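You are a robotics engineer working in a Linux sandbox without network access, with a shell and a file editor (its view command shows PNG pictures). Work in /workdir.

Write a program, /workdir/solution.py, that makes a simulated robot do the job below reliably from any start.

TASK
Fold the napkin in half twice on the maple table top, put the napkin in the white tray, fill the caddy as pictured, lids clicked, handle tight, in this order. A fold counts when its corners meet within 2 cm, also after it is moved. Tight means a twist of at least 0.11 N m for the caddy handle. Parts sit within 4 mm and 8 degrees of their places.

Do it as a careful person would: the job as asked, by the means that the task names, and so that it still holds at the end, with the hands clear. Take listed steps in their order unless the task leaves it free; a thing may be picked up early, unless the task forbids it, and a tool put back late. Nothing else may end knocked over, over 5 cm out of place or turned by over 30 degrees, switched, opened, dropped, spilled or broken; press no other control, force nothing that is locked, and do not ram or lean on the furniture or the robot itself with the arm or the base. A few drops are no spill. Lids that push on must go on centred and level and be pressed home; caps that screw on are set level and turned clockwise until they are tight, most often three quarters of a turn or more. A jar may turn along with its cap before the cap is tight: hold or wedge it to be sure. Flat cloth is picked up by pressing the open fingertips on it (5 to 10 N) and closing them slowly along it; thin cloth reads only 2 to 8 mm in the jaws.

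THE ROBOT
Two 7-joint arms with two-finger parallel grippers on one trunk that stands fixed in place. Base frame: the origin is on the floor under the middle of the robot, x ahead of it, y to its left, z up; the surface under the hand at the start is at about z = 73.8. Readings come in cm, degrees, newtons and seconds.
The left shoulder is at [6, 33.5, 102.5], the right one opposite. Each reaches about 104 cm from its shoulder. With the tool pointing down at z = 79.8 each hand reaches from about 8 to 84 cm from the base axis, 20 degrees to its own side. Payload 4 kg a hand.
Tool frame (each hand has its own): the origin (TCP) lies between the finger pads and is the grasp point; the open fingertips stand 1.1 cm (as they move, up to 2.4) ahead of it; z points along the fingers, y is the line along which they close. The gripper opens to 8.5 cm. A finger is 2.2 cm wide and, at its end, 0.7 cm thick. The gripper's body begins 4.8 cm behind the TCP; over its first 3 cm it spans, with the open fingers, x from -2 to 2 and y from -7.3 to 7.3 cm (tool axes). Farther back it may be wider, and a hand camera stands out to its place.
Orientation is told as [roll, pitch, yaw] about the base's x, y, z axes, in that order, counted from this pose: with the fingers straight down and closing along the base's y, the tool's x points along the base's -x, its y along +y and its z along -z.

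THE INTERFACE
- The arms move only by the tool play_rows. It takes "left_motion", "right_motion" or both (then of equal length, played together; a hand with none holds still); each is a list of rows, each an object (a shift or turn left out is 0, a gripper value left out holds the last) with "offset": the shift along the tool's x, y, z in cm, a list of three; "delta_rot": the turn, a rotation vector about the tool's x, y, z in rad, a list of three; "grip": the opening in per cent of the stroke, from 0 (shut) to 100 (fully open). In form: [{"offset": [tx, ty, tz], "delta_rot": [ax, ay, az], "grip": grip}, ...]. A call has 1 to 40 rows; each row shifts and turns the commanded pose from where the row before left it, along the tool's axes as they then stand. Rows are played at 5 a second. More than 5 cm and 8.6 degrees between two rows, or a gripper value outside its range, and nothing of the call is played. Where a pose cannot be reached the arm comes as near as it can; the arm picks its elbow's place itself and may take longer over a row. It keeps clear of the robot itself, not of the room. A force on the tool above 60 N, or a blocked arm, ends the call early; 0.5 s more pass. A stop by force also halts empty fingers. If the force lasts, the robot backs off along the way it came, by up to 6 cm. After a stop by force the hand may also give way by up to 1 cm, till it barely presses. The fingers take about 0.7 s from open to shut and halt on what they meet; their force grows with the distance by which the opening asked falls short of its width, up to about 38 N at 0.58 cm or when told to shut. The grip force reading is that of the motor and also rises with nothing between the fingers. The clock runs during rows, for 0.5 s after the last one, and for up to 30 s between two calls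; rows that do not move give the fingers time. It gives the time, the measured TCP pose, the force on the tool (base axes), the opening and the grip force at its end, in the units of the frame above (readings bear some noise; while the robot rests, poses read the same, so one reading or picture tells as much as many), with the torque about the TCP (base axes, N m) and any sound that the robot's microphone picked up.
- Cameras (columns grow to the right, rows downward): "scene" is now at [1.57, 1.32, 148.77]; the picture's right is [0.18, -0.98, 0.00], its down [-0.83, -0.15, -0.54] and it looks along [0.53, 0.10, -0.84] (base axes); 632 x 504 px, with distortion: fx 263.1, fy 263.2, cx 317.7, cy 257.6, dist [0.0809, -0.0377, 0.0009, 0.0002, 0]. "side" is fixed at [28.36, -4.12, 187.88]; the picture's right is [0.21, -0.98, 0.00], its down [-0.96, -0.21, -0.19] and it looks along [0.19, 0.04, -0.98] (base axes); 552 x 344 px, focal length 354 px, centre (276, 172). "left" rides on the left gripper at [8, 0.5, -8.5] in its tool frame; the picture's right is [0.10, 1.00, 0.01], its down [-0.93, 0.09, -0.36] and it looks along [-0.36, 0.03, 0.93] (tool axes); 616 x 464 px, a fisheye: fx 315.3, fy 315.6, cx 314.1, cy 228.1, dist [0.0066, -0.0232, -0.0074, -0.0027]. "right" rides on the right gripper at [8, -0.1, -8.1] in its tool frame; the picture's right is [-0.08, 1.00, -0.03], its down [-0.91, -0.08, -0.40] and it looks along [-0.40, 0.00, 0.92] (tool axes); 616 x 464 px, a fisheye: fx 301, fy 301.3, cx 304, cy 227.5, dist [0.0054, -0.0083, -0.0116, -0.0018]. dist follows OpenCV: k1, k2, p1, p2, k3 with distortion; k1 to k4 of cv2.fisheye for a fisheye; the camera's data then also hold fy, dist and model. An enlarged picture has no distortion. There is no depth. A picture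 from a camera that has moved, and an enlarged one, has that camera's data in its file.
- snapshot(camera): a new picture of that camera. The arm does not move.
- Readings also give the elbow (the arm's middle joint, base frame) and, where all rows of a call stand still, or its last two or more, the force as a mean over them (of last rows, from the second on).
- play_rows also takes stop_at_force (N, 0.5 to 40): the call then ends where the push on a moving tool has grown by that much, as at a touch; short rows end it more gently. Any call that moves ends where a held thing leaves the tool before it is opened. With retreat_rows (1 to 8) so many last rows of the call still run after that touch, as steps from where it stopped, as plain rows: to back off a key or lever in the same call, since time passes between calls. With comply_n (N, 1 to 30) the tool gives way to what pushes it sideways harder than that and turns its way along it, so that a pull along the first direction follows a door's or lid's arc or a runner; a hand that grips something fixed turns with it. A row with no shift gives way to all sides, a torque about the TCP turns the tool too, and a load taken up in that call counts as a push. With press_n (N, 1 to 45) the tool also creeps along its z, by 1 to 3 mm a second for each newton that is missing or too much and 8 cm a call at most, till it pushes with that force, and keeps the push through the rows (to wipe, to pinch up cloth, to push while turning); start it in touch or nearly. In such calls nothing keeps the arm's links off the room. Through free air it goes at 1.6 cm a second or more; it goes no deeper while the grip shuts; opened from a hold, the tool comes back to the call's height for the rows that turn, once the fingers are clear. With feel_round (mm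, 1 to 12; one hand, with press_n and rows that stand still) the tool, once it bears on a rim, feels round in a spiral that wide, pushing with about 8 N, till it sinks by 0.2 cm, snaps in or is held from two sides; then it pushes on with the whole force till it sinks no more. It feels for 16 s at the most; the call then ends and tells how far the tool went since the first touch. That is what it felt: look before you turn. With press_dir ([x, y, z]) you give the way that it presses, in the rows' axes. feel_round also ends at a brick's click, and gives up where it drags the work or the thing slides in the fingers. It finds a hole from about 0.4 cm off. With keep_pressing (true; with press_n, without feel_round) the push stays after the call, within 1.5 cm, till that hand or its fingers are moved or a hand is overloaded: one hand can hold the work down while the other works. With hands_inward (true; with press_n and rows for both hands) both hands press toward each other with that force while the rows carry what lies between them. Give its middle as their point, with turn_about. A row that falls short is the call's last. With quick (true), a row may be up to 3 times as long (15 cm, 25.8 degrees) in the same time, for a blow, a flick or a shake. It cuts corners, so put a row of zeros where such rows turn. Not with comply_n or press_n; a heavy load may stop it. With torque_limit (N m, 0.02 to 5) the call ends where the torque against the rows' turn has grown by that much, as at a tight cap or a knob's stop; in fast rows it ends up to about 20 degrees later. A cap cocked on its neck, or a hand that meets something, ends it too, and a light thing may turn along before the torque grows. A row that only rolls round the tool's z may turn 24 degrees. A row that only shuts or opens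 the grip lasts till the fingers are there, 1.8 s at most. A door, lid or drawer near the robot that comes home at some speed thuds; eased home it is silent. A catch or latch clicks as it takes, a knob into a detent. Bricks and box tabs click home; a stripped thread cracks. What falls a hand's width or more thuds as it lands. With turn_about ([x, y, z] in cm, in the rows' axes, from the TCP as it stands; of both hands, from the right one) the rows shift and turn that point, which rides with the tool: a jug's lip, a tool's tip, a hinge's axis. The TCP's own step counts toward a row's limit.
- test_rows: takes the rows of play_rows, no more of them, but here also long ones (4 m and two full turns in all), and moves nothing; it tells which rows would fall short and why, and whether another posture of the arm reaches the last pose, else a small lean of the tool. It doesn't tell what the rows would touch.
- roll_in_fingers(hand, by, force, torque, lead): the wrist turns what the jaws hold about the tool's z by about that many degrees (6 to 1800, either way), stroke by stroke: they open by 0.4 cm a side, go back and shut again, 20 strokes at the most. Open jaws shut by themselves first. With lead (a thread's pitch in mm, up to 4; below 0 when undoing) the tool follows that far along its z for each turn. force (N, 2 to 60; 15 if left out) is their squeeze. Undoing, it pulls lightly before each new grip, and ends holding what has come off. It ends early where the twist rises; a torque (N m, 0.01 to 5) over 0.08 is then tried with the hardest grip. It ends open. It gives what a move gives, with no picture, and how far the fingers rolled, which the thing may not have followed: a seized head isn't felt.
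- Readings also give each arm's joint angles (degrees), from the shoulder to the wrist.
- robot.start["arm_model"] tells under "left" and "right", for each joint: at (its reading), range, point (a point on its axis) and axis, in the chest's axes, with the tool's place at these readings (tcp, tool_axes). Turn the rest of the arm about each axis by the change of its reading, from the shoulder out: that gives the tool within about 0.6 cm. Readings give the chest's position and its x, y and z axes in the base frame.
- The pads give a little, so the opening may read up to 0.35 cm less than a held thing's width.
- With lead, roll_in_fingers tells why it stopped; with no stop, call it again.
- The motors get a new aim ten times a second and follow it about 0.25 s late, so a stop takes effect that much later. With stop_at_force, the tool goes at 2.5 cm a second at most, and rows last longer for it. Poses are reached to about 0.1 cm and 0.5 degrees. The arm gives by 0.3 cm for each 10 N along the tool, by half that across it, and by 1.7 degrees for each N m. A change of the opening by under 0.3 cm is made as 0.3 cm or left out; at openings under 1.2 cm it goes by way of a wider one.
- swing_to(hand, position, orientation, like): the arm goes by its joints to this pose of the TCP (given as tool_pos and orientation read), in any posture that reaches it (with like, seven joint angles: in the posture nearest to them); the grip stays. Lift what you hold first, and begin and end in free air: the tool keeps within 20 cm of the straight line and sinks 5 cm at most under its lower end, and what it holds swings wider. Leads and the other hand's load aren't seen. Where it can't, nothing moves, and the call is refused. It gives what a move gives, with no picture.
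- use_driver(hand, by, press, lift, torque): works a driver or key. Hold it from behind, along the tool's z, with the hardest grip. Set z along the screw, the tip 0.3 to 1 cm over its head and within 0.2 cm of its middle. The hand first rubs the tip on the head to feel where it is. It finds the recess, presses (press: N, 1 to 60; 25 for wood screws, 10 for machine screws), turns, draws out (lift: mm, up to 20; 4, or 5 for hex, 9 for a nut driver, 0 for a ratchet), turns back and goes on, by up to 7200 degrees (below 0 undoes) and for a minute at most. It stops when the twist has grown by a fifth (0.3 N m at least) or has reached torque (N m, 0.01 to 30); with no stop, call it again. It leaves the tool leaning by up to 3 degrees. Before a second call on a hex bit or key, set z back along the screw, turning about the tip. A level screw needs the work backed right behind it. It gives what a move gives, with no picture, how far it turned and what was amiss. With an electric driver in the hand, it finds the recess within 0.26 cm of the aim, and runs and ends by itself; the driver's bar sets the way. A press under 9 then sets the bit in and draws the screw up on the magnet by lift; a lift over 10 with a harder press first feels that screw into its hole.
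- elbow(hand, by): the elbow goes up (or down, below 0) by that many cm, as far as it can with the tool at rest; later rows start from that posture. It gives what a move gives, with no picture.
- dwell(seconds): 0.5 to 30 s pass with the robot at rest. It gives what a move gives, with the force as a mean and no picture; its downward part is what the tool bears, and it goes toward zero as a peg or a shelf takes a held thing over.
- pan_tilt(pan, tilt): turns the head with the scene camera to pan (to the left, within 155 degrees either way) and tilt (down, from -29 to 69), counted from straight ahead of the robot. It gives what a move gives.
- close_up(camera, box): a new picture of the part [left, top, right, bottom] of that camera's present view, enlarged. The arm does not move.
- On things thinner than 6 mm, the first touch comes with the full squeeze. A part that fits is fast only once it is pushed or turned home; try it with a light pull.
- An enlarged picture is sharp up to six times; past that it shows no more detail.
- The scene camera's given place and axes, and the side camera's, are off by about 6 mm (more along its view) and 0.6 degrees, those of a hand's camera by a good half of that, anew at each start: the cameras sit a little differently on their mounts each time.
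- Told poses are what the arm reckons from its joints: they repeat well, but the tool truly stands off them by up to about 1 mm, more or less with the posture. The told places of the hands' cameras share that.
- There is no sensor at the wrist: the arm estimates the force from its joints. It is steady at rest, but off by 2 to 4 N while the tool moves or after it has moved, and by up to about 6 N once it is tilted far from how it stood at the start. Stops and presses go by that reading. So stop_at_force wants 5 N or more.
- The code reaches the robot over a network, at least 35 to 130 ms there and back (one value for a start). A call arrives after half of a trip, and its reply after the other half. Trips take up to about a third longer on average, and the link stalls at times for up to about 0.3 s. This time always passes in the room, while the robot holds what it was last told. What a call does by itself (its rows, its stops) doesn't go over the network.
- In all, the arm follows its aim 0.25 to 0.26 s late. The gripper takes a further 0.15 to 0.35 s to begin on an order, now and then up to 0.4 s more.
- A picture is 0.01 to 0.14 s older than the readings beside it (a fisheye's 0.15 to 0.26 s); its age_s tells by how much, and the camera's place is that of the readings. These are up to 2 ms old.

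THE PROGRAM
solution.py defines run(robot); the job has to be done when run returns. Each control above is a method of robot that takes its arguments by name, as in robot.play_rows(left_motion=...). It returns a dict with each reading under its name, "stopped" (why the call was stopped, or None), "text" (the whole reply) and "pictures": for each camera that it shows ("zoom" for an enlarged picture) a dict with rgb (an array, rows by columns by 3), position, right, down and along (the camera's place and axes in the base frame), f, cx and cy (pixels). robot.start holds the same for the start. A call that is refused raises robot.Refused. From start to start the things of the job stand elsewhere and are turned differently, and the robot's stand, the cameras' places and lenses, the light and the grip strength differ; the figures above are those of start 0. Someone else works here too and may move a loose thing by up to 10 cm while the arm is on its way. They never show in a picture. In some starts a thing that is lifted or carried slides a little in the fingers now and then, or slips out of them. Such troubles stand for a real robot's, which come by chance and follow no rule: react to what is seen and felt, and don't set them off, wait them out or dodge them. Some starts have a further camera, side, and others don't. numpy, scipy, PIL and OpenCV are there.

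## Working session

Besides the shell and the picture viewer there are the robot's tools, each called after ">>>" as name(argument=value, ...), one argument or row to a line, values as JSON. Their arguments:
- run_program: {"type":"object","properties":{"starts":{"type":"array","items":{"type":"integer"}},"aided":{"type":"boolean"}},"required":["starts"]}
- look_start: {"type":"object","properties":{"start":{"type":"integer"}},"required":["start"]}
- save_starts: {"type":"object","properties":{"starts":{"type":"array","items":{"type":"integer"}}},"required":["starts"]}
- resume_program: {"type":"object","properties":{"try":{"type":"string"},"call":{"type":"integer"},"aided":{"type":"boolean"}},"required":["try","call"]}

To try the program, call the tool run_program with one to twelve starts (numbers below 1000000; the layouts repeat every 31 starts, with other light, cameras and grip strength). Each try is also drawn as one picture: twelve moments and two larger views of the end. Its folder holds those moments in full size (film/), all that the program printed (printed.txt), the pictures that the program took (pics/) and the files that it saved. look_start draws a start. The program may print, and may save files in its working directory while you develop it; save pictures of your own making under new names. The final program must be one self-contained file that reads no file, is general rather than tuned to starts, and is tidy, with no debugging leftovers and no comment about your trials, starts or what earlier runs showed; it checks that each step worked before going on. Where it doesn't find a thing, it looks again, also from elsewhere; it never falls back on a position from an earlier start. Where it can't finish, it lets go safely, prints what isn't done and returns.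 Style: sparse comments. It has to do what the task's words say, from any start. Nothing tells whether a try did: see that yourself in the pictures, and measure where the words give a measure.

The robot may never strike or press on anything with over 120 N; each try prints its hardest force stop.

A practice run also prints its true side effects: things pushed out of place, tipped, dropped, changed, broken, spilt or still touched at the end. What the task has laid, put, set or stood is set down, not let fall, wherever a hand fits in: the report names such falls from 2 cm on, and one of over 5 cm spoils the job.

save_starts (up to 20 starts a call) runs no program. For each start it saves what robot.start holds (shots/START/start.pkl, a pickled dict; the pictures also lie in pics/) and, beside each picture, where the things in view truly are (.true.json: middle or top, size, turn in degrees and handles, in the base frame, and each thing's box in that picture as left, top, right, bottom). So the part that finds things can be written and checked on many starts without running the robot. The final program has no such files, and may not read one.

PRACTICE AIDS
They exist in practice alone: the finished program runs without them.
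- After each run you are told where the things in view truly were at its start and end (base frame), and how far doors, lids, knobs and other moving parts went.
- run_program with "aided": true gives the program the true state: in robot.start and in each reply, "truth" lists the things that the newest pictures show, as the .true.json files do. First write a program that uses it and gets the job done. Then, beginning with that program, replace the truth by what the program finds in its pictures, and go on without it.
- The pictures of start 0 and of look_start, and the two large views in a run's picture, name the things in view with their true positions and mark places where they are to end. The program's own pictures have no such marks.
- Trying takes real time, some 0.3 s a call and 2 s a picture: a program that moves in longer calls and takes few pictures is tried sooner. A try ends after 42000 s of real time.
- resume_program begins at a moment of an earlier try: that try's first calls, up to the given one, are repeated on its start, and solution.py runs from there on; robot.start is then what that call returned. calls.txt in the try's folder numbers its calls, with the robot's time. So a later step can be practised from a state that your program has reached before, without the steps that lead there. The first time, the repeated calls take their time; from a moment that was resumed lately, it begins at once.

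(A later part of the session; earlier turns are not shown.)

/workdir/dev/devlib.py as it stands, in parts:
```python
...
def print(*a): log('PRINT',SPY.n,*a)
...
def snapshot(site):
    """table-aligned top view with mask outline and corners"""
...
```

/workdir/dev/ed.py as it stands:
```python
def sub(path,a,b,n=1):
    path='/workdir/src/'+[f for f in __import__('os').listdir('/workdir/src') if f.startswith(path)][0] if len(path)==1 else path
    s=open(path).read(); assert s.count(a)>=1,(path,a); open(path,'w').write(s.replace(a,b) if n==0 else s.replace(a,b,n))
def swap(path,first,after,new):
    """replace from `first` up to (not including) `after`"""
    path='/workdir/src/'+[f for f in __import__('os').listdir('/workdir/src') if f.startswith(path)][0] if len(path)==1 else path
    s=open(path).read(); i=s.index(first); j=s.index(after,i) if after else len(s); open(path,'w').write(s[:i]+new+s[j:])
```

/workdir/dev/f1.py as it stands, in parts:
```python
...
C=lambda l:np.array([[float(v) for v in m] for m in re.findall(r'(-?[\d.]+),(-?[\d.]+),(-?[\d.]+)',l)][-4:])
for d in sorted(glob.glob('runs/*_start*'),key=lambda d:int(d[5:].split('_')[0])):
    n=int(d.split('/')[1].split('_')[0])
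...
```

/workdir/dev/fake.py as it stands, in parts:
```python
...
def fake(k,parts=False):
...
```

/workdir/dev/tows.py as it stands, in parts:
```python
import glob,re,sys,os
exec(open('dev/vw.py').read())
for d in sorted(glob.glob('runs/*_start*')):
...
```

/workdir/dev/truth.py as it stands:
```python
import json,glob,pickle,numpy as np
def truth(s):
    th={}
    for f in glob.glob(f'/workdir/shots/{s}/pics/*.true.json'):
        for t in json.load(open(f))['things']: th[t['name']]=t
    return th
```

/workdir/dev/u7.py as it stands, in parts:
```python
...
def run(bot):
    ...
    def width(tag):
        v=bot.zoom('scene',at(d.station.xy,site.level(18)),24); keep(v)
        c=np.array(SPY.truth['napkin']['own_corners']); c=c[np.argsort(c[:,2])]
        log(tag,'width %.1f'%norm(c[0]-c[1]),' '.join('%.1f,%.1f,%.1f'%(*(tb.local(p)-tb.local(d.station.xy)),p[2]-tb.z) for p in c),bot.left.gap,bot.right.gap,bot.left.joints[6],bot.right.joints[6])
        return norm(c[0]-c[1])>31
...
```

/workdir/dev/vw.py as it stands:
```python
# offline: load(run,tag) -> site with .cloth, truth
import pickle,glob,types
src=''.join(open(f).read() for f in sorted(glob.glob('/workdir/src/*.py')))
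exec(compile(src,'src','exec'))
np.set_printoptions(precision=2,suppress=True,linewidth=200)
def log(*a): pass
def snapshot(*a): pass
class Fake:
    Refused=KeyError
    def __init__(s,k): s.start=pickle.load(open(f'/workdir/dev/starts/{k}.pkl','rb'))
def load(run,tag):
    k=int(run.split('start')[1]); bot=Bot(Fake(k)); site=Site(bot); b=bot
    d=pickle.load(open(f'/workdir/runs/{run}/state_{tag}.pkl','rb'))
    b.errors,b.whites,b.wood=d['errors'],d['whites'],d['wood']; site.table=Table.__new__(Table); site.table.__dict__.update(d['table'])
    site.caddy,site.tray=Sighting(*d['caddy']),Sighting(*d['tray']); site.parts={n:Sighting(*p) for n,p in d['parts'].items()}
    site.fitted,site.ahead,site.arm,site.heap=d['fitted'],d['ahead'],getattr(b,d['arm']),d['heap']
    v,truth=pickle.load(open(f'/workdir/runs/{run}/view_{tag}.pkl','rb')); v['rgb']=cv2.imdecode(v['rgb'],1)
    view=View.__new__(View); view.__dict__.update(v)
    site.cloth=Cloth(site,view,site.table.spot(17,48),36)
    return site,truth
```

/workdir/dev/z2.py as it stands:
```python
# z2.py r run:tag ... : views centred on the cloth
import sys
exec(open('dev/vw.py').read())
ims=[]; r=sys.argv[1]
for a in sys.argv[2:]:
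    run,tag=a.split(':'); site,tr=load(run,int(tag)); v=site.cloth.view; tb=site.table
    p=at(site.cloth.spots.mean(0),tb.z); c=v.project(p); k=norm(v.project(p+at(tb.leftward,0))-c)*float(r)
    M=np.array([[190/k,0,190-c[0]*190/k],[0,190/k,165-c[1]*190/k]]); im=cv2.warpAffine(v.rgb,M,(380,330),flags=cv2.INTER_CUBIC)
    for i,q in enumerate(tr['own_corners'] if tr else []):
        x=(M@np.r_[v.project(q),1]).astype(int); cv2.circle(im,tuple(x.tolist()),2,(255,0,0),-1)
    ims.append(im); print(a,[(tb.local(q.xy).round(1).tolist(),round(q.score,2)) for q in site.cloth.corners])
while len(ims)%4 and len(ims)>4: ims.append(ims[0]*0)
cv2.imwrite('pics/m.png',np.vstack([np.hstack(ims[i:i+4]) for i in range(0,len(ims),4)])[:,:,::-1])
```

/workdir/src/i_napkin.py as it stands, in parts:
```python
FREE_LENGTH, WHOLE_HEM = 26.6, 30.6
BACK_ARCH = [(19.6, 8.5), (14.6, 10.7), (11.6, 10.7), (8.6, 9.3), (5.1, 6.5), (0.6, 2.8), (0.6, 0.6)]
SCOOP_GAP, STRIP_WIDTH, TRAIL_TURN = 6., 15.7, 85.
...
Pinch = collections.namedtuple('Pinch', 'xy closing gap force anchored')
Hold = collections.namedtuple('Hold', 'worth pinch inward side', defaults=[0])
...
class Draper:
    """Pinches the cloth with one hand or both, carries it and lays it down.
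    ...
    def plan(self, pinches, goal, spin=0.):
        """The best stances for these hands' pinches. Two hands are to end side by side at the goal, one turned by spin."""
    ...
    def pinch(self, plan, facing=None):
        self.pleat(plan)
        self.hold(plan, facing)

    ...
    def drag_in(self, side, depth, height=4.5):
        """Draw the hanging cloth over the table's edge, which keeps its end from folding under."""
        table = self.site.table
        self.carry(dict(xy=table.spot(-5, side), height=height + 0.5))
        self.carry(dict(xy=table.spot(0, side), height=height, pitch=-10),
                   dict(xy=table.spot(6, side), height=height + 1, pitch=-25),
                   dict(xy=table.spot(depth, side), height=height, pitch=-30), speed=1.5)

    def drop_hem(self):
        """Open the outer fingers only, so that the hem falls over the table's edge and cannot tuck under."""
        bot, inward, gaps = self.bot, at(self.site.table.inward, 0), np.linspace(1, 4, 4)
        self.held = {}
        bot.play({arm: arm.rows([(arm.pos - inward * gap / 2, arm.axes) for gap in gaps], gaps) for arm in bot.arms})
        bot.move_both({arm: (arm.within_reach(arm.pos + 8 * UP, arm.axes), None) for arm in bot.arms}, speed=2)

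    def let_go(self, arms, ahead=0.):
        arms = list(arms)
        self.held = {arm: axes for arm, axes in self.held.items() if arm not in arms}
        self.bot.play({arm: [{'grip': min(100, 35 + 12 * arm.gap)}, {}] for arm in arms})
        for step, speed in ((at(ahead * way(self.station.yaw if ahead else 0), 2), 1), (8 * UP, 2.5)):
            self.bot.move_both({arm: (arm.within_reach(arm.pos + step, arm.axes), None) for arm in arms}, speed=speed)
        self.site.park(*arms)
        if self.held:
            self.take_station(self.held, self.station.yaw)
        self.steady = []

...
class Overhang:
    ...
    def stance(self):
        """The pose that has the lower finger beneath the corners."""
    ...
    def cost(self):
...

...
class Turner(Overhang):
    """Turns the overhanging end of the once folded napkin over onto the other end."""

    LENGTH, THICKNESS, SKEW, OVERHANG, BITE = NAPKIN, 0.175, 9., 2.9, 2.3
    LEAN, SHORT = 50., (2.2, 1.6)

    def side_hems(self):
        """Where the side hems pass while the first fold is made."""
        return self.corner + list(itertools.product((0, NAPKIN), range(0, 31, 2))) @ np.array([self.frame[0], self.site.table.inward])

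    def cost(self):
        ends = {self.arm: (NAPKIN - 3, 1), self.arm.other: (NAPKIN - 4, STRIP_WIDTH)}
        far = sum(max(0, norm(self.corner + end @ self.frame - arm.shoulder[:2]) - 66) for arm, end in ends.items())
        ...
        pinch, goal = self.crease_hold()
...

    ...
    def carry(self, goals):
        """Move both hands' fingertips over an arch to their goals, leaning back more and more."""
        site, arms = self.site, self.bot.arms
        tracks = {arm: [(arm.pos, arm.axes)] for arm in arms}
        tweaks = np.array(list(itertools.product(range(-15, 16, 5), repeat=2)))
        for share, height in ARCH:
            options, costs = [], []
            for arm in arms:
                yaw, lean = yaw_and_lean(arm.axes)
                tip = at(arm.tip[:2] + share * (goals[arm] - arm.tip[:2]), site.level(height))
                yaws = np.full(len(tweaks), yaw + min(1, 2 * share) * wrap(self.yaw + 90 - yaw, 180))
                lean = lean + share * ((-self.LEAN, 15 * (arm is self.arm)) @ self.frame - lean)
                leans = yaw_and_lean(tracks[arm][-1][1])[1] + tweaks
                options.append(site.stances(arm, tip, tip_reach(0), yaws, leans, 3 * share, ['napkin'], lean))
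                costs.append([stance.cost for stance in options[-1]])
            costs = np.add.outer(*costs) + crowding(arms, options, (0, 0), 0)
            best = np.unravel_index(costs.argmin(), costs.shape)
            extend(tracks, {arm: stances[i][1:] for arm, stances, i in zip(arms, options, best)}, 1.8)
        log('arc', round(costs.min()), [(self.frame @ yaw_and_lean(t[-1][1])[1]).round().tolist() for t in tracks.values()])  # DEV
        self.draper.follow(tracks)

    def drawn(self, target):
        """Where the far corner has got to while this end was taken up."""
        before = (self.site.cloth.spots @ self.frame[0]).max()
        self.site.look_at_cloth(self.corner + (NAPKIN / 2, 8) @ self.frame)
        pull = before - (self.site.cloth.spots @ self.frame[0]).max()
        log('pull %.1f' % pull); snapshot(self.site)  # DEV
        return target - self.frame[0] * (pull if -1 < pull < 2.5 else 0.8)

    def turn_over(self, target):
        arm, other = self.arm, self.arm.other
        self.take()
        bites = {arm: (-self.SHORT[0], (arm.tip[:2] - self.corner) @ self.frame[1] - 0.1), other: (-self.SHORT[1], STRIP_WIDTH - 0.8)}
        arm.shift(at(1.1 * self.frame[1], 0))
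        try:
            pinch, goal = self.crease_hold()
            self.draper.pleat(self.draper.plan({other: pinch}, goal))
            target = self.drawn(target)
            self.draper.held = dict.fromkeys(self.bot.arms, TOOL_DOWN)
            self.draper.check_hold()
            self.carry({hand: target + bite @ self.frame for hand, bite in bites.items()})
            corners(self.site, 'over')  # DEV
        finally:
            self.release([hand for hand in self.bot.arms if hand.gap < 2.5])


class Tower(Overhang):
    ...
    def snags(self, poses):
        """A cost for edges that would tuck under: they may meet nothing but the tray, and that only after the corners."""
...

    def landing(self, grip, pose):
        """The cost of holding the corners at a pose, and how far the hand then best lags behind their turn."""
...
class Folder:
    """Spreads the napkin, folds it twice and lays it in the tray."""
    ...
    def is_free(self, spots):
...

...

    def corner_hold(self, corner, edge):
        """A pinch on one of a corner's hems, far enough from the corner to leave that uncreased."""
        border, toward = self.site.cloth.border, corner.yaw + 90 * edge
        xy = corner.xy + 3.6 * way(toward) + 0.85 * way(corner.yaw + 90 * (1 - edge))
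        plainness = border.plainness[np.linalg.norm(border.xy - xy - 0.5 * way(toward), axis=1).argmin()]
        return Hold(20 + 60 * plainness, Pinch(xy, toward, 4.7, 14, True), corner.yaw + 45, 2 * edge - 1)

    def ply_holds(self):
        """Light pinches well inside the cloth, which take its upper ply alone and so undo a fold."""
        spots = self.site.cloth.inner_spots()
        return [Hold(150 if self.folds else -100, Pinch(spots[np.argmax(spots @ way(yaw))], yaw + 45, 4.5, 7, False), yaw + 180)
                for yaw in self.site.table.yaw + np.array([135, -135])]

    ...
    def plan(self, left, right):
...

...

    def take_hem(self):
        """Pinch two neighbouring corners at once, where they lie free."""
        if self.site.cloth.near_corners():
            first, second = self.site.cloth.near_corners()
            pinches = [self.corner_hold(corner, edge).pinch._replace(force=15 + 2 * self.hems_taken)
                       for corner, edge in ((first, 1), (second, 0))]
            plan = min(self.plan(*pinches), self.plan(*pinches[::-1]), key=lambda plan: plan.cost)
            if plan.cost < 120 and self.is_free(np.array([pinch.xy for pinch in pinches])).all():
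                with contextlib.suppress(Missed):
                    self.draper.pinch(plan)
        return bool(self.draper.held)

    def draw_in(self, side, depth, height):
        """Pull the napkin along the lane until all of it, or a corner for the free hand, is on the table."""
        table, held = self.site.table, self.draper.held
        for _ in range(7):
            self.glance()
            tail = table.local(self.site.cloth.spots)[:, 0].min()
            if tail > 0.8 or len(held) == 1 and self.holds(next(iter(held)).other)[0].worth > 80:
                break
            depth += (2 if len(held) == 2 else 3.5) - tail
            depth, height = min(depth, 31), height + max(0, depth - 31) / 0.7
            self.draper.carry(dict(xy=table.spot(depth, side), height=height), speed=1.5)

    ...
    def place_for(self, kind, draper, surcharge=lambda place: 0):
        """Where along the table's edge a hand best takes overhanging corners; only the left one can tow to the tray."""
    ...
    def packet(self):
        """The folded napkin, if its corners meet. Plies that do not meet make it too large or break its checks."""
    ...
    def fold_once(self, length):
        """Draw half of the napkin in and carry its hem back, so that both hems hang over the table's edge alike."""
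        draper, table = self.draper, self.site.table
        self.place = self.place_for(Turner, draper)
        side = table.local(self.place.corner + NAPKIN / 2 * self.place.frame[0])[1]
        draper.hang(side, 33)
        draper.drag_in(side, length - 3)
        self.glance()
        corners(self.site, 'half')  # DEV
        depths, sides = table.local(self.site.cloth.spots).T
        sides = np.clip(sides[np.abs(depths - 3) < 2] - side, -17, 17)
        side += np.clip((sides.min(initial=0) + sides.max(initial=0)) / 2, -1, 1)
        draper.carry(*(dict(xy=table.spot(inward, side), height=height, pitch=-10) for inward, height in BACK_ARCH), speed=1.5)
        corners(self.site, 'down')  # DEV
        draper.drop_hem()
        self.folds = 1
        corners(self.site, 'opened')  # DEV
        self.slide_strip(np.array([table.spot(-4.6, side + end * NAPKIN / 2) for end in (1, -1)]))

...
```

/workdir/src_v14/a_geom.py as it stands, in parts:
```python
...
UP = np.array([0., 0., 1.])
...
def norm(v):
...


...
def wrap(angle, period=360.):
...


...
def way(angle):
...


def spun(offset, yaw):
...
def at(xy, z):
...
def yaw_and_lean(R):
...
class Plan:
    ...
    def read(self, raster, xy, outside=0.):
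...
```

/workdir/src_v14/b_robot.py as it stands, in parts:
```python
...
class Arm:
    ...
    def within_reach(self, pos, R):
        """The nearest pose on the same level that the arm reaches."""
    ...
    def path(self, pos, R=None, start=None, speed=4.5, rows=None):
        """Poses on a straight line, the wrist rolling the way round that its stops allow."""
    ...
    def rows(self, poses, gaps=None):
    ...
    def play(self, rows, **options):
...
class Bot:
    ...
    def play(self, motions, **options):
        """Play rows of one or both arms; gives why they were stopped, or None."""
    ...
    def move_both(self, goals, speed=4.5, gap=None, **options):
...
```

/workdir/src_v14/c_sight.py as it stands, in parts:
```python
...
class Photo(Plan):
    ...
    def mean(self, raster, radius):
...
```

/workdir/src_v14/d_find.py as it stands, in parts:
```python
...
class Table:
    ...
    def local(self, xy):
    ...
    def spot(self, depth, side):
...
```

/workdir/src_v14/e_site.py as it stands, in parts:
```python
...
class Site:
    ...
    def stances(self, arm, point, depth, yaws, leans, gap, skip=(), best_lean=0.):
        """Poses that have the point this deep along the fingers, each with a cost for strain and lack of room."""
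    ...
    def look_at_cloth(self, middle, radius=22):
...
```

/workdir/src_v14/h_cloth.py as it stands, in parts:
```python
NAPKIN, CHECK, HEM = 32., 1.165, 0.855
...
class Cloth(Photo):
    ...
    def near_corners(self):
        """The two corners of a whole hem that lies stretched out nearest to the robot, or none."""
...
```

```bash
cd /workdir && for r in 122_start11 122_start21 122_start24 116_start0 120_start13 116_start29; do grep "^  half\|^  down\|^  opened" runs/$r/log.txt | tail -3 | cut -c1-110; done; python3 dev/z2.py 19 116_start0:11 120_start13:21 120_start2:9 116_start29:15 122_start21:10 122_start11:10 120_start15:7 122_start27:15 >/dev/null
```

```text
  half -0.9,27.7,-3.1 -0.9,59.7,-3.1 21.9,60.3,3.9 22.1,28.0,3.7 g 0.21 0.21 call 171
  down -0.9,27.6,-3.2 -1.2,59.3,-3.1 -0.9,59.8,-0.2 -0.9,27.5,-0.1 g 0.21 0.21 call 173
  opened -0.9,27.6,-3.3 -0.5,59.4,-3.2 -0.6,59.7,-4.2 -1.2,27.7,-3.5 g 4.03 3.99 call 176
  half 22.5,23.2,3.4 -1.3,23.7,-3.0 -1.3,55.5,-2.9 22.4,55.8,3.2 g 0.16 0.2 call 161
  down -0.7,23.3,-0.2 -0.9,23.6,-3.2 -1.0,55.6,-3.1 -1.0,55.7,-0.3 g 0.16 0.2 call 163
  opened -1.1,23.7,-4.6 -0.7,23.6,-3.3 -1.1,55.4,-3.2 -1.6,55.3,-3.7 g 4.08 4.04 call 166
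  half 21.7,24.9,3.8 21.7,57.5,3.5 -1.7,57.4,-2.9 -1.4,25.2,-3.1 g 0.2 0.15 call 206
  down -0.9,25.4,0.9 -1.0,57.9,-0.2 -2.3,57.8,-3.5 -1.8,25.6,-3.1 g 0.2 0.15 call 208
  opened -1.2,25.8,-4.5 -1.0,57.5,-4.5 -0.9,57.9,-4.8 -0.7,25.7,-4.7 g 4.05 3.96 call 211
  half 21.7,30.3,4.2 21.9,62.2,3.5 -2.1,62.5,-2.5 -1.7,30.2,-3.0 g 0.2 0.2 call 158
  down -1.2,30.5,0.4 -1.0,62.2,-0.1 -1.8,62.4,-3.0 -1.4,30.2,-3.1 g 0.2 0.2 call 160
  opened -1.4,31.1,-3.3 -2.1,60.9,-3.0 -1.6,62.4,-3.3 -1.1,30.2,-3.2 g 3.97 4.03 call 163
  half -1.7,62.3,-2.7 -2.0,30.4,-2.8 21.4,29.7,3.7 21.6,62.0,3.4 g 0.17 0.2 call 266
  down -0.8,62.2,-3.2 -1.9,30.4,-2.9 -0.9,30.0,-0.2 -1.0,62.4,-0.1 g 0.17 0.2 call 268
  opened -0.9,62.2,-3.2 -2.0,30.4,-2.9 -1.7,31.4,-3.4 -2.1,61.0,-3.1 g 3.97 4.0 call 271
  half -0.6,71.6,-3.2 -1.8,39.5,-2.8 22.0,39.6,3.8 22.3,71.8,3.3 g 0.2 0.2 call 206
  down -0.7,71.6,-3.2 -1.3,39.6,-4.5 -1.0,38.3,0.4 -1.1,70.8,-0.4 g 0.2 0.2 call 208
  opened -1.0,71.5,-3.4 -0.9,39.4,-4.7 -1.1,38.6,-3.7 -1.6,70.4,-4.1 g 3.96 4.0 call 211
```

View /workdir/pics/m.png

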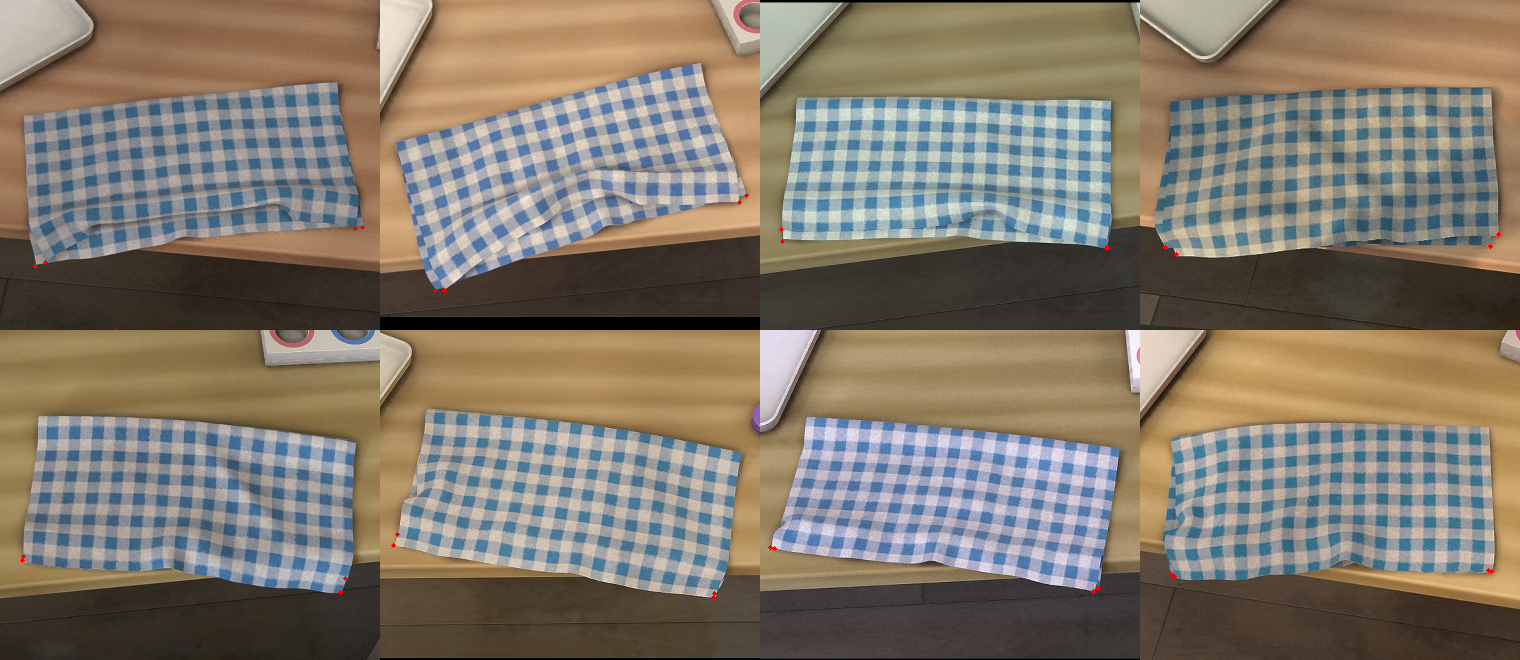

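```bash
cd /workdir && cat > /tmp/e.py <<'E'
exec(open('dev/ed.py').read())
sub('i',"BACK_ARCH = [(19.6, 8.5), (14.6, 10.7), (11.6, 10.7), (8.6, 9.3), (5.1, 6.5), (0.6, 2.8), (0.6, 0.6)]","BACK_ARCH = [(18, 8.5), (13, 10.7), (10, 10.7), (7, 9.3), (3.5, 6.5), (0.3, 2.8), (0.3, 0.6), (-0.8, 0.6)]")
sub('i',"draper.drag_in(side, length - 3)","draper.drag_in(side, length - 4.6)")
sub('i',"table.spot(-4.6, side + end * NAPKIN / 2)","table.spot(-5.2, side + end * NAPKIN / 2)")
swap('i',"    def drop_hem(self):","    def let_go(",'''    def drop_hem(self):
        """Loosen the grip, then open the outer fingers only, so that the hem falls over the table's edge."""
        bot, inward, gaps = self.bot, at(self.site.table.inward, 0), np.linspace(2, 4, 3)
        self.held = {}
        bot.play({arm: [{'grip': 16}] for arm in bot.arms})
        bot.play({arm: arm.rows([(arm.pos - inward * (gap - 1) / 2, arm.axes) for gap in gaps], gaps) for arm in bot.arms})
        bot.move_both({arm: (arm.within_reach(arm.pos + 8 * UP, arm.axes), None) for arm in bot.arms}, speed=2)

''')
sub('i',"LEAN, SHORT = 50., (2.2, 1.6)","LEAN, SHORT = 50., (2.3, 1.8)")
E
python3 /tmp/e.py; cat > /tmp/a.py <<'E'
exec(open('dev/vw.py').read())
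import re,os
np.set_printoptions(precision=1,sign=' ')
for d in sorted(glob.glob('runs/*_start*')):
    if int(d[5:8])<115 or not os.path.exists(d+'/log.txt'): continue
    L=[l for l in open(d+'/log.txt').read().split('\n') if not l.startswith('  #')]
    for i,l in enumerate(L):
        if not l.startswith('pull'): continue
        tag=int(next(x for x in L[i::-1] if x.startswith('NAP ')).split()[1])
        try: site,tr=load(d[5:],tag); _,tr2=load(d[5:],tag+1); _,tr3=load(d[5:],tag+2)
        except Exception: continue
        tb=site.table; p=site.cloth.packet(tb.yaw); c=np.array(tr['own_corners']); c2=np.array(tr2['own_corners']); c3=np.array(tr3['own_corners'])
        side=1 if tb.local(p.hem)[0,0]<tb.local(p.hem)[1,0] else -1
        corner,target=p.hem[::side]; fr=np.array([way(p.yaw-90*side),way(p.yaw)])
        near=np.linalg.norm(c[:,:2]-corner,axis=1)<10
        print(d[5:].replace('_start','/').ljust(7),side,'corner',((c[near,:2]-corner)@fr.T).ravel(),c[near,2]-tb.z,'target',((c[~near,:2]-target)@fr.T).ravel(),'moved',(c2-c)[~near,:2].mean(0)@fr.T,(c3-c)[~near,:2].mean(0)@fr.T,l,'depth %.1f'%p.depth)
E
python3 /tmp/a.py
```

```text
115/10  1 corner [ 0.3  0.7  0.3  0.4] [-0.9 -0.7] target [-0.6  0.2 -0.8  0.3] moved [-0.3  0.3] [ 0.3 -0. ] pull 0.1 depth 16.9
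115/14  1 corner [ 0.4  1.1  0.6  0.9] [-1.  -1.2] target [-0.9  0.2 -0.3  0.1] moved [-0.2  0.6] [ 0.   0.7] pull 0.7 depth 16.6
115/5   -1 corner [ 0.6  0.3  0.7  0.7] [-0.9 -1.5] target [-0.3  0.8 -0.3 -0. ] moved [-0.4  0.6] [-0.3  0.4] pull 0.6 depth 16.3
115/8   -1 corner [ 0.7  0.5  0.3  0.8] [-0.8 -0.5] target [-0.3 -0.  -0.6  0.1] moved [-0.3  0.5] [-0.4  0.1] pull 0.6 depth 16.4
116/0   1 corner [ 1.4  0.3  0.2  0.3] [-0.4 -1.3] target [-1.  -0.2 -0.3  0.1] moved [-0.2  0.3] [ 0.   0.1] pull 0.3 depth 16.4
116/26  1 corner [ 0.6  0.   0.8  0.3] [-0.5 -0.6] target [-0.5  0.1 -0.3  0.2] moved [-0.5  0.6] [ 0.3  0.8] pull 0.4 depth 16.3
116/29  1 corner [ 0.2  0.9  1.5  0.5] [-1.  -1.1] target [-1.   0.  -0.2  1.1] moved [-0.2  0.4] [ 0.6  0.5] pull 0.3 depth 16.5
116/7   1 corner [ 0.4  1.   0.9  0.5] [-1.3 -1.1] target [-0.7  0.1 -0.4  0.5] moved [-0.4  1.1] [-0.1  0.6] pull 0.8 depth 16.5
120/15  -1 corner [ 0.2  0.7  0.7  0.4] [-0.9 -0.6] target [-0.2  0.4 -0.6  0.2] moved [-0.2  0.5] [ 0.6  0.2] pull 0.4 depth 17.1
120/16  1 corner [ 0.8  0.9  0.4  0.8] [-1.3 -1.7] target [-0.3  0.4 -1.   0.1] moved [-0.2  0.5] [ 0.1  0.4] pull 0.4 depth 16.4
120/2   -1 corner [ 0.5  0.2  0.3  0.5] [-0.4 -0.8] target [-0.6  0.  -0.5  0.7] moved [-0.4  0.7] [-0.1  0.6] pull 0.5 depth 16.4
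120/4   -1 corner [ 0.6  0.3  0.8  0.4] [-0.6 -0.4] target [-0.6  0.1 -0.1  0.6] moved [-0.6  0.5] [-0.3  0.3] pull -0.3 depth 16.3
120/6   1 corner [ 0.4  0.6  0.1  1.2] [-1.   0.1] target [-0.9  0.1 -0.6  0.2] moved [-0.2  0.5] [ 0.3  0.4] pull 0.5 depth 16.7
120/9   1 corner [ 0.4  0.9  0.4  0.6] [-1.2 -1. ] target [-0.2  0.1 -0.4  0.4] moved [-0.1  0.7] [-0.1  0.5] pull 0.6 depth 16.4
122/11  -1 corner [ 0.7  1.   0.6  0.6] [-1.3 -1.3] target [-0.2  1.3 -0.1  0.2] moved [-0.1  0.5] [ 0.7  0.5] pull 0.4 depth 17.1
122/20  1 corner [ 0.2  1.1  0.9  0.8] [-0.8 -1.8] target [-0.8 -0.  -0.5  0.2] moved [-0.7  0.6] [ 0.1  0.7] pull 0.6 depth 16.4
122/24  1 corner [ 0.5  0.6  0.1  0.4] [-0.3 -0.8] target [-0.6  0.2 -0.5  0.1] moved [-0.   0.5] [ 0.2  0.5] pull 0.4 depth 16.5
122/28  -1 corner [ 0.3  0.5  0.7  1. ] [-1.  -1.4] target [-0.6  0.2 -0.6  0. ] moved [-0.6  0.8] [ 0.2  1.1] pull 0.7 depth 16.8
127/21  -1 corner [ 0.6  0.6  0.4  1.9] [-1.1 -0.7] target [-0.6  0.8 -0.5  0.3] moved [-0.2  0.7] [-0.2  0.5] pull 0.8 depth 17.1
128/28  -1 corner [ 0.2  0.4  0.6  0.8] [-0.7 -1.2] target [-0.6  0.2 -0.6  0. ] moved [-0.4  0.8] [ 0.4  0.8] pull 1.0 depth 16.8
```

```bash
cd /workdir && cat > /tmp/a.py <<'E'
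exec(open('dev/vw.py').read())
for tag in (6,12,18,24,30):
    site,truth=load('122_start22',tag); F=Folder.__new__(Folder); F.site=site; F.draper=Draper(site); F.hems_taken=0
    tb=site.table
    pair=site.cloth.near_corners()
    pinches=[F.corner_hold(c,e).pinch for c,e in ((pair[0],1),(pair[1],0))]
    out=[]
    for skew in (-30,-20,-10,10,20,30):
        p=F.plan(pinches[0],pinches[1]._replace(closing=pinches[1].closing+skew)); a=site.bot.right; s=p.stances[a]
        y,l=yaw_and_lean(s.axes); out.append((skew,round(p.cost),(l@np.array([tb.inward,tb.leftward]).T).round().tolist()))
    print(tag,round(wrap(pinches[1].closing-tb.yaw)),out)
E
python3 /tmp/a.py; ls runs | grep "start30$\|start22$\|start53\|start61\|start84\|start123" | tr '\n' ' '; cat dev/places.py; cat dev/fake.py
```

```text
6 13 [(-30, 593, [13.0, 43.0]), (-20, 689, [0.0, 0.0]), (-10, 633, [0.0, -5.0]), (10, 377, [14.0, -32.0]), (20, 124, [22.0, -33.0]), (30, 88, [24.0, -25.0])]
12 5 [(-30, 136, [19.0, 41.0]), (-20, 299, [9.0, 34.0]), (-10, 415, [1.0, 15.0]), (10, 403, [5.0, -19.0]), (20, 206, [19.0, -41.0]), (30, 97, [17.0, -24.0])]
18 1 [(-30, 78, [10.0, 18.0]), (-20, 86, [8.0, 24.0]), (-10, 174, [5.0, 30.0]), (10, 306, [2.0, -10.0]), (20, 175, [11.0, -28.0]), (30, 93, [10.0, -17.0])]
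24 1 [(-30, 80, [12.0, 22.0]), (-20, 92, [8.0, 24.0]), (-10, 243, [4.0, 25.0]), (10, 337, [2.0, -10.0]), (20, 191, [11.0, -28.0]), (30, 90, [10.0, -17.0])]
30 9 [(-30, 247, [16.0, 42.0]), (-20, 500, [2.0, 10.0]), (-10, 450, [0.0, 0.0]), (10, 275, [10.0, -28.0]), (20, 101, [15.0, -26.0]), (30, 81, [16.0, -19.0])]
027_start22 033_start22 081_start123 083_start22 102_start22 104_start30 116_start22 120_start30 122_start22 exec(open('dev/fake.py').read()); import sys
for k in map(int,sys.argv[1:]):
    site,F,T=fake(k,False); tb=site.table
    print(k,*['%s %s t%d c%d (scoop %d, stretch %.1f)'%(K.__name__,p.arm.name[0],tb.local(p.corner)[1],p.cost(),p.stance().cost,p.arm.stretch(p.stance().pos+4*UP,p.stance().axes)) for K in (Turner,Tower) for p in [F.place_for(K,F.draper)]],'snag',round(p.snags(p.track.poses)) if 0 else '')
# offline site from the true places: fake(k)
exec(open('/workdir/dev/vw.py').read()); exec(open('/workdir/dev/truth.py').read())
class Fake2:
    Refused=KeyError
    def __init__(s,k): s.start=pickle.load(open(f'/workdir/shots/{k}/start.pkl','rb'))
def fake(k,parts=False):
    T=truth(k); site=Site(Bot(Fake2(k))); t=T['maple table top']; tb=site.table=Table.__new__(Table)
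    tb.z=t['top'][2]; tb.yaw=wrap(t['yaw']+90,180); tb.inward,tb.leftward=way(tb.yaw),way(tb.yaw+90)
    tb.corner=np.array(t['top'][:2])-tb.inward*t['size'][1]/2-tb.leftward*t['size'][0]/2; tb.boards=[]
    g=lambda n:Sighting(np.array((T[n].get('centre') or T[n]['top'])[:2]),T[n].get('yaw',0))
    site.caddy=g('sprinkle caddy'); site.tray=g([n for n in T if 'tray' in n][0])
    site.cloth=types.SimpleNamespace(spots=np.zeros((1,2)))
    site.arm=site.bot.right
    for n in T if parts else ():
        if 'shaker' in n: site.parts['lid' if 'lid' in n else 'shaker',n.split()[0]]=g(n)
        if n=='caddy handle': site.parts[LYING_HANDLE]=g(n)
    return site,Folder(Picker(site)),T
```

```bash
cd /workdir && cat > /tmp/e.py <<'E'
exec(open('dev/ed.py').read())
swap('i',"    def corner_hold(self, corner, edge):","    def ply_holds",'''    def corner_hold(self, corner, edge, slant=0):
        """A pinch on one of a corner's hems, far enough from the corner to leave that uncreased."""
        border, toward, side = self.site.cloth.border, corner.yaw + 90 * edge, 2 * edge - 1
        xy = corner.xy + spun((5.95, -0.85 * side), toward) - 2.35 * way(toward + side * slant)
        plainness = border.plainness[np.linalg.norm(border.xy - xy - 0.5 * way(toward), axis=1).argmin()]
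        return Hold(20 + 60 * plainness - slant, Pinch(xy, toward + side * slant, 4.7, 14, True), corner.yaw + 45, side)

''')
swap('i',"    def take_hem(self):","    def draw_in",'''    def take_hem(self):
        """Pinch two neighbouring corners at once, where they lie free. A slanting pinch lets a hand lean out farther."""
        corners, options = self.site.cloth.near_corners(), []
        for slants in itertools.product((0, 15, 30), repeat=2) if corners else ():
            pinches = [self.corner_hold(*place).pinch._replace(force=15 + 2 * self.hems_taken)
                       for place in zip(corners, (1, 0), slants)]
            if self.is_free(np.array([pinch.xy for pinch in pinches])).all():
                options += [(plan.cost + 2 * sum(slants), plan) for plan in (self.plan(*pinches), self.plan(*pinches[::-1]))]
        _, plan = min(options, key=lambda option: option[0], default=(0, None))
        if plan and plan.cost < 140:
            with contextlib.suppress(Missed):
                self.draper.pinch(plan)
        return bool(self.draper.held)

''')
swap('i',"    def drawn(self, target):","    def turn_over","")
sub('i',"            target = self.drawn(target)\n","            log('pull'); self.site.look_at_cloth(self.corner + (NAPKIN / 2, 8) @ self.frame); snapshot(self.site)  # DEV\n")
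sub('i',"LEAN, SHORT = 50., (2.3, 1.8)","LEAN, SHORT = 50., (3.2, 2.5)")
sub('i',"(arm.tip[:2] - self.corner) @ self.frame[1] - 0.1)","(arm.tip[:2] - self.corner) @ self.frame[1])")
sub('i',"((-self.LEAN, 15 * (arm is self.arm)) @ self.frame - lean)","(((-40, 15) if arm is self.arm else (-self.LEAN, 0)) @ self.frame - lean)")
E
python3 /tmp/e.py; cat > /tmp/a.py <<'E'
exec(open('dev/fake.py').read()); import sys
for k in range(31):
    site,F,T=fake(k,False); tb=site.table
    p=F.place_for(Tower,F.draper); tr=p.track; s=p.stance(); land=p.landing(s.axes,tr.poses[-1])
    d=np.diff(tr.poses[:,2])
    print(k,'Ls',tb.local(site.bot.left.shoulder).round(),'tray',tb.local(site.tray.xy).round(),round(wrap(site.tray.yaw-tb.yaw,90)),'t%d cost %d scoop %d land %d lag %d snag %d in %d turns %d %d'%(tb.local(p.corner)[1],p.cost(),s.cost,*land,p.snags(tr.poses),wrap(tr.poses[-1,2]-tb.yaw),d[d<0].sum(),d[d>0].sum()),'reach %d'%norm(tr.poses[-1,:2]-site.bot.left.shoulder[:2]))
E
python3 /tmp/a.py
```

```text
0 Ls [-26.  73.] tray [23. 74.] 42 t31 cost 120 scoop 15 land 21 lag 0 snag 0 in 87 turns -91 18 reach 50
1 Ls [-31.  84.] tray [15. 68.] 0 t39 cost 109 scoop 8 land 21 lag 0 snag 1 in 45 turns -115 0 reach 53
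2 Ls [-29.  85.] tray [30. 74.] -39 t40 cost 135 scoop 9 land 20 lag 0 snag 0 in 96 turns -115 51 reach 57
3 Ls [-21.  82.] tray [18. 72.] -14 t30 cost 131 scoop 9 land 21 lag 0 snag 5 in 31 turns -129 0 reach 48
4 Ls [-34.  84.] tray [15. 74.] 7 t49 cost 98 scoop 9 land 21 lag 0 snag 0 in 52 turns -108 0 reach 56
5 Ls [-18.  77.] tray [22. 72.] 4 t26 cost 119 scoop 11 land 21 lag 0 snag 0 in 49 turns -111 0 reach 47
6 Ls [-34.  73.] tray [26. 71.] 10 t45 cost 116 scoop 11 land 31 lag 0 snag 0 in 55 turns -105 0 reach 66
7 Ls [-25.  76.] tray [31. 74.] 36 t30 cost 130 scoop 13 land 26 lag 0 snag 0 in 81 turns -99 20 reach 58
8 Ls [-24.  74.] tray [16. 73.] -29 t28 cost 129 scoop 15 land 19 lag 0 snag 7 in 106 turns -87 33 reach 38
9 Ls [-31.  78.] tray [23. 74.] 36 t33 cost 109 scoop 8 land 20 lag 0 snag 0 in 81 turns -90 11 reach 56
10 Ls [-44.  82.] tray [12. 76.] 4 t49 cost 123 scoop 7 land 26 lag 0 snag 15 in 49 turns -111 0 reach 63
11 Ls [-30.  78.] tray [19. 72.] -26 t30 cost 122 scoop 8 land 19 lag 0 snag 0 in 109 turns -97 46 reach 45
12 Ls [-26.  64.] tray [21. 69.] -7 t46 cost 128 scoop 34 land 22 lag 0 snag 0 in 38 turns -122 0 reach 57
13 Ls [-35.  81.] tray [23. 74.] -22 t49 cost 129 scoop 9 land 32 lag 0 snag 0 in 23 turns -137 0 reach 68
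14 Ls [-45.  78.] tray [31. 68.] -6 t46 cost 131 scoop 7 land 46 lag 0 snag 0 in 39 turns -121 0 reach 85
15 Ls [-40.  79.] tray [28. 76.] -15 t55 cost 127 scoop 7 land 42 lag 0 snag 0 in 30 turns -130 0 reach 78
16 Ls [-30.  79.] tray [25. 76.] 14 t41 cost 115 scoop 13 land 25 lag 0 snag 0 in 59 turns -101 0 reach 61
17 Ls [-28.  79.] tray [20. 70.] 9 t32 cost 108 scoop 9 land 21 lag 0 snag 0 in 54 turns -106 0 reach 54
18 Ls [-37.  79.] tray [29. 73.] 11 t44 cost 121 scoop 7 land 36 lag 0 snag 0 in 56 turns -106 2 reach 73
19 Ls [-44.  71.] tray [19. 76.] 16 t50 cost 111 scoop 6 land 36 lag 0 snag 0 in 61 turns -99 0 reach 70
20 Ls [-40.  75.] tray [16. 75.] 24 t48 cost 97 scoop 7 land 25 lag 0 snag 0 in 69 turns -91 0 reach 59
21 Ls [-23.  75.] tray [29. 73.] -4 t31 cost 136 scoop 19 land 25 lag 0 snag 2 in 41 turns -119 0 reach 60
22 Ls [-21.  66.] tray [30. 75.] 12 t51 cost 193 scoop 85 land 27 lag 0 snag 0 in 57 turns -114 11 reach 60
23 Ls [-22.  77.] tray [29. 73.] -11 t31 cost 130 scoop 15 land 24 lag 0 snag 0 in 34 turns -126 0 reach 60
24 Ls [-33.  66.] tray [23. 74.] -16 t54 cost 125 scoop 8 land 32 lag 0 snag 2 in 29 turns -131 0 reach 67
25 Ls [-35.  80.] tray [16. 74.] -15 t41 cost 128 scoop 8 land 19 lag 0 snag 0 in 120 turns -103 63 reach 46
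26 Ls [-37.  79.] tray [17. 70.] -3 t44 cost 112 scoop 7 land 26 lag 0 snag 0 in 42 turns -118 0 reach 62
27 Ls [-26.  66.] tray [18. 76.] -17 t50 cost 147 scoop 28 land 22 lag 0 snag 14 in 28 turns -132 0 reach 56
28 Ls [-39.  79.] tray [34. 78.] -38 t40 cost 157 scoop 7 land 39 lag 0 snag 0 in 97 turns -115 52 reach 72
29 Ls [-20.  70.] tray [29. 75.] -29 t60 cost 165 scoop 42 land 22 lag 0 snag 6 in 16 turns -144 0 reach 60
30 Ls [-19.  66.] tray [27. 73.] 21 t51 cost 333 scoop 225 land 22 lag 0 snag 2 in 66 turns -104 10 reach 52
```

```bash
cd /workdir && grep -h "^stretched" runs/12[0-2]_*/log.txt | awk '$6>7' ; grep -n -B7 -A3 "^stretched 1[0-6].*pull [12][0-9]\." runs/122_start25/log.txt runs/122_start27/log.txt | cut -d/ -f3- | cut -c9-290 | head -44; grep -B6 -A3 "^carried.* 101)" runs/122_start28/log.txt | cut -c1-300;  grep -B6 -A1 "cannot carry" runs/122_start25/log.txt | cut -c1-300
```

```text
stretched 11.9 -> 12.9 pull 12.9 1
stretched 13.7 -> 14.5 pull 23.1 1
180-  #146 play_rows  r4.4 t333.9 L [54.2, -7.79, 76.99] [0.0, 15.1, 177.4] F[0.4, 1.7, -0.4] g5.43 j[38, 54, -14, 78, 33, 41, -66] 
181-  #147 play_rows {'press_n': 14} r48.5 t342.3 L [54.7, -7.84, 76.94] [0.2, 15.5, 177.4] F[-2.2, 2.4, 13.8] g0.59 j[38, 54, -13, 78, 33, 41, -66] 
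182-pinched 11 [('left', [12.6, 38.7], 0.59)]
183-  #148 play_rows  r14.5 t344.6 L [54.58, -7.88, 79.61] [0.0, 15.0, 177.3] F[-1.5, 1.0, 0.4] g0.2 j[37, 52, -14, 77, 31, 45, -64] R [65.24, -14.6, 84.91] [0.0, 1.0, -87.4] F[-0.9, 1.6, 0.1] g0.2 j[-3, 62, -53, 60, 45, 76, 51] 
184-  #149 play_rows  r20.2 t348.2 L [47.79, 1.31, 109.7] [-3.4, 16.2, 119.5] F[-29.8, 5.3, -14.9] g0.2 j[3, 24, -49, 77, 19, 70, 9] R [51.54, -11.58, 111.46] [-3.6, 3.6, -92.8] F[28.7, -3.6, 15.3] g0.2 j[-4, 39, -63, 55, 30, 102, 42] 
185-carried [('right', 1.7, 7), ('left', 1.8, 5)]
186-  #150 play_rows {'stop_at_force': 5} r7.4 t349.7 L [47.48, 1.64, 109.74] [-3.5, 15.8, 119.1] F[-3.3, 1.8, 0.8] g0.2 j[3, 24, -49, 78, 19, 70, 9] stopped in row 4 (left hand): the force on the tool changed by as much as was asked (hand on the other arm); the commanded pose now 
187:stretched 11.9 -> 12.9 pull 12.9 1
188-  #151 play_rows  r3.8 t350.4 L [47.73, 0.72, 109.77] [-3.6, 16.1, 119.1] F[-0.3, 1.9, 0.8] g0.2 j[5, 24, -49, 77, 19, 70, 8] 
189-  #152 play_rows  r7.4 t352.0 L [47.68, 0.74, 109.79] [-3.5, 16.2, 119.0] F[-1.6, 2.4, 0.3] g3.19 j[4, 24, -49, 77, 19, 70, 8] 
190-  #153 play_rows  r3.4 t352.9 L [47.7, 0.7, 111.8] [-3.4, 16.0, 119.0] F[-2.6, 1.1, -2.0] g3.19 j[5, 24, -49, 73, 19, 74, 9] 

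167-  #138 play_rows  r7.9 t323.2 L [49.97, 16.37, 77.51] [-0.1, 4.4, 128.0] F[-2.5, -0.2, -1.3] g4.71 j[11, 42, -12, 105, 11, 31, 23] 
168-  #139 play_rows {'press_n': 14} r18.2 t326.6 L [51.91, 17.52, 77.41] [-0.5, 4.9, 127.6] F[-6.6, -2.9, 15.2] g0.53 j[8, 43, -13, 103, 12, 31, 25] 
169-pinched 4 [('left', [18.3, 48.0], 0.53)]
170-  #140 play_rows  r9.5 t328.1 L [51.71, 17.71, 80.27] [-0.9, 5.6, 127.5] F[-6.7, 0.4, -3.3] g0.19 j[8, 39, -14, 103, 11, 34, 26] R [56.48, 3.84, 85.68] [-0.9, 1.3, -89.1] F[4.9, -2.4, 1.4] g0.19 j[18, 60, -47, 58, 39, 75, 34] 
171-  #141 play_rows  r19.4 t331.6 L [39.72, 18.18, 110.03] [-0.9, 3.9, 111.8] F[-16.5, 14.0, -27.2] g0.19 j[0, 6, -25, 91, 1, 80, 44] R [40.57, 3.73, 112.65] [0.1, 6.3, -90.5] F[13.8, -18.3, 25.5] g0.19 j[16, 32, -57, 61, 24, 93, 25] 
172-carried [('right', 1.5, 6), ('left', 1.2, 1)]
173-  #142 play_rows {'stop_at_force': 5} r7.2 t332.9 L [39.65, 18.47, 110.02] [-1.1, 3.4, 111.5] F[-2.8, -0.3, -1.8] g0.19 j[0, 6, -24, 91, 1, 80, 44] stopped in row 4 (left hand): the force on the tool changed by as much as was asked (hand on the other arm); the commanded pose no
174:stretched 13.7 -> 14.5 pull 23.1 1
175-  #143 play_rows  r4.4 t333.7 L [39.83, 17.16, 110.21] [-0.1, 5.3, 112.2] F[-4.1, 12.6, -3.5] g0.19 j[0, 7, -25, 90, -1, 80, 43] 
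176-  #144 play_rows  r7.2 t335.2 R [40.75, 3.45, 112.86] [0.4, 8.3, -90.7] F[0.7, -11.7, 2.4] g3.19 j[13, 31, -58, 63, 23, 90, 26] 
177-  #145 play_rows  r3.5 t336.2 R [40.78, 3.37, 114.01] [0.5, 6.5, -90.7] F[1.2, -12.2, -10.4] g3.19 j[16, 32, -56, 59, 24, 95, 26] 
  #66 play_rows  r35.2 t150.8 R [63.28, -1.14, 85.43] [-0.6, -20.1, 122.1] F[-5.3, -2.9, 1.8] g4.74 j[18, 60, -6, 46, -15, 77, -75] 
  #67 play_rows  r11.2 t151.8 R [63.34, -1.3, 82.45] [0.6, -19.9, 122.2] F[0.2, 1.4, 2.6] g4.74 j[18, 63, -5, 46, -15, 76, -74] 
  #68 play_rows  r14.5 t153.1 R [63.45, -1.29, 76.93] [-0.1, -20.1, 122.0] F[-1.8, 1.4, 2.3] g4.74 j[17, 67, -7, 49, -14, 69, -73] 
  #69 play_rows {'press_n': 14} r34.0 t156.7 R [65.35, 0.52, 76.76] [-0.7, -19.9, 121.8] F[-5.5, -3.3, 16.7] g0.67 j[19, 70, -6, 40, -14, 73, -75] 
pinched 21 [('right', [17.6, 44.7], 0.67)]
  #70 play_rows  r22.7 t158.8 L [72.82, 6.8, 86.23] [2.1, -11.4, 36.2] F[-1.3, 0.6, 0.3] g0.38 j[22, 67, -18, 29, 28, 83, 111] R [65.23, 0.4, 76.75] [-0.1, -20.2, 121.6] F[-3.9, 0.6, 2.1] g0.19 j[19, 71, -6, 40, -14, 74, -75] 
carried [('left', 2.8, 101), ('right', 3.6, 1)]
  #71 play_rows  r8.7 t159.6 L [72.82, 6.8, 86.23] [2.1, -11.4, 36.2] F[-1.3, 0.6, 0.2] g0.38 j[22, 67, -18, 29, 28, 83, 111] R [65.23, 0.4, 76.75] [-0.1, -20.2, 121.6] F[-3.9, 0.6, 2.1] g0.19 j[19, 71, -6, 40, -14, 74, -75] 
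carried [('left', 31.3, 101), ('right', 36.8, 57)]
PRINT 71 the arms cannot carry the napkin that way; looking again
  #72 play_rows  r8.5 t160.4 L [72.82, 6.8, 86.24] [2.1, -11.4, 36.2] F[-1.3, 0.7, 0.3] g0.38 j[22, 67, -18, 29, 28, 83, 111] R [65.25, 0.41, 76.74] [-0.2, -20.2, 121.6] F[-5.2, -0.2, 6.0] g0.19 j[19, 71, -6, 39, -14, 74, -75] 
carried [('left', 3.6, 101), ('right', 3.6, 1)]
  #73 play_rows  r17.3 t162.3 L [72.83, 6.8, 86.23] [2.1, -11.4, 36.2] F[-1.1, 0.8, 0.2] g3.39 j[22, 67, -18, 29, 28, 83, 111] R [65.23, 0.4, 76.74] [-0.1, -20.2, 121.6] F[-3.1, 0.2, 0.5] g3.2 j[19, 71, -6, 39, -14, 74, -75] 
  #74 play_rows  r4.9 t164.5 L [72.72, 5.57, 88.32] [2.1, -11.4, 36.2] F[-0.4, -1.0, -0.2] g3.39 j[24, 68, -18, 23, 28, 88, 112] R [66.71, -1.61, 78.43] [-0.1, -20.2, 121.6] F[-1.8, 0.3, 2.0] g3.2 j[17, 71, -6, 35, -14, 78, -74] 
  #75 play_rows  r1.6 t166.6 L [70.76, 6.65, 96.19] [2.1, -11.4, 36.2] F[-0.5, -0.6, 0.4] g3.39 j[24, 62, -18, 22, 27, 94, 114] R [66.66, -1.62, 86.32] [0.0, -20.2, 121.6] F[-0.8, 2.0, 2.8] g3.2 j[17, 67, -6, 30, -14, 88, -77] 
  #70 play_rows  r7.4 t145.1 R [47.61, -3.77, 76.91] [0.1, 0.1, -114.1] F[0.3, -0.6, 1.2] g4.69 j[38, 46, 5, 93, -6, 41, 36] 
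  #71 play_rows {'press_n': 14} r22.1 t148.4 R [49.81, -4.38, 76.86] [-0.1, 0.4, -113.7] F[-4.0, 1.0, 12.2] g0.59 j[36, 47, 5, 90, -5, 42, 38] 
pinched 1 [('right', [5.7, 42.9], 0.59)]
  #72 play_rows  r33.9 t153.1 L [69.33, 4.91, 99.61] [26.4, 24.0, -75.9] F[-0.7, 2.8, 2.9] g0.2 j[44, 60, 26, 29, 13, 90, -130] R [49.87, -4.48, 79.93] [0.0, 0.3, -113.8] F[1.2, 0.9, 1.2] g0.2 j[36, 44, 5, 89, -5, 46, 37] 
  #73 play_rows  r43.0 t158.8 L [57.05, 8.7, 104.16] [3.8, 26.5, -85.7] F[0.8, 2.7, 1.1] g0.2 j[44, 49, 21, 39, 9, 105, -120] R [52.07, -14.14, 98.07] [-0.4, 0.2, -61.8] F[-0.2, 0.1, 0.5] g0.2 j[-14, 60, -92, 79, 60, 98, 51] 
carried [('left', 10.0, 2), ('right', 12.9, 13)]
PRINT 73 the arms cannot carry the napkin that way; looking again
  #74 play_rows  r9.4 t160.3 R [52.08, -14.12, 98.06] [-0.4, 0.2, -61.3] F[0.0, 0.0, 0.6] g3.19 j[-14, 60, -92, 79, 60, 98, 51] 
```

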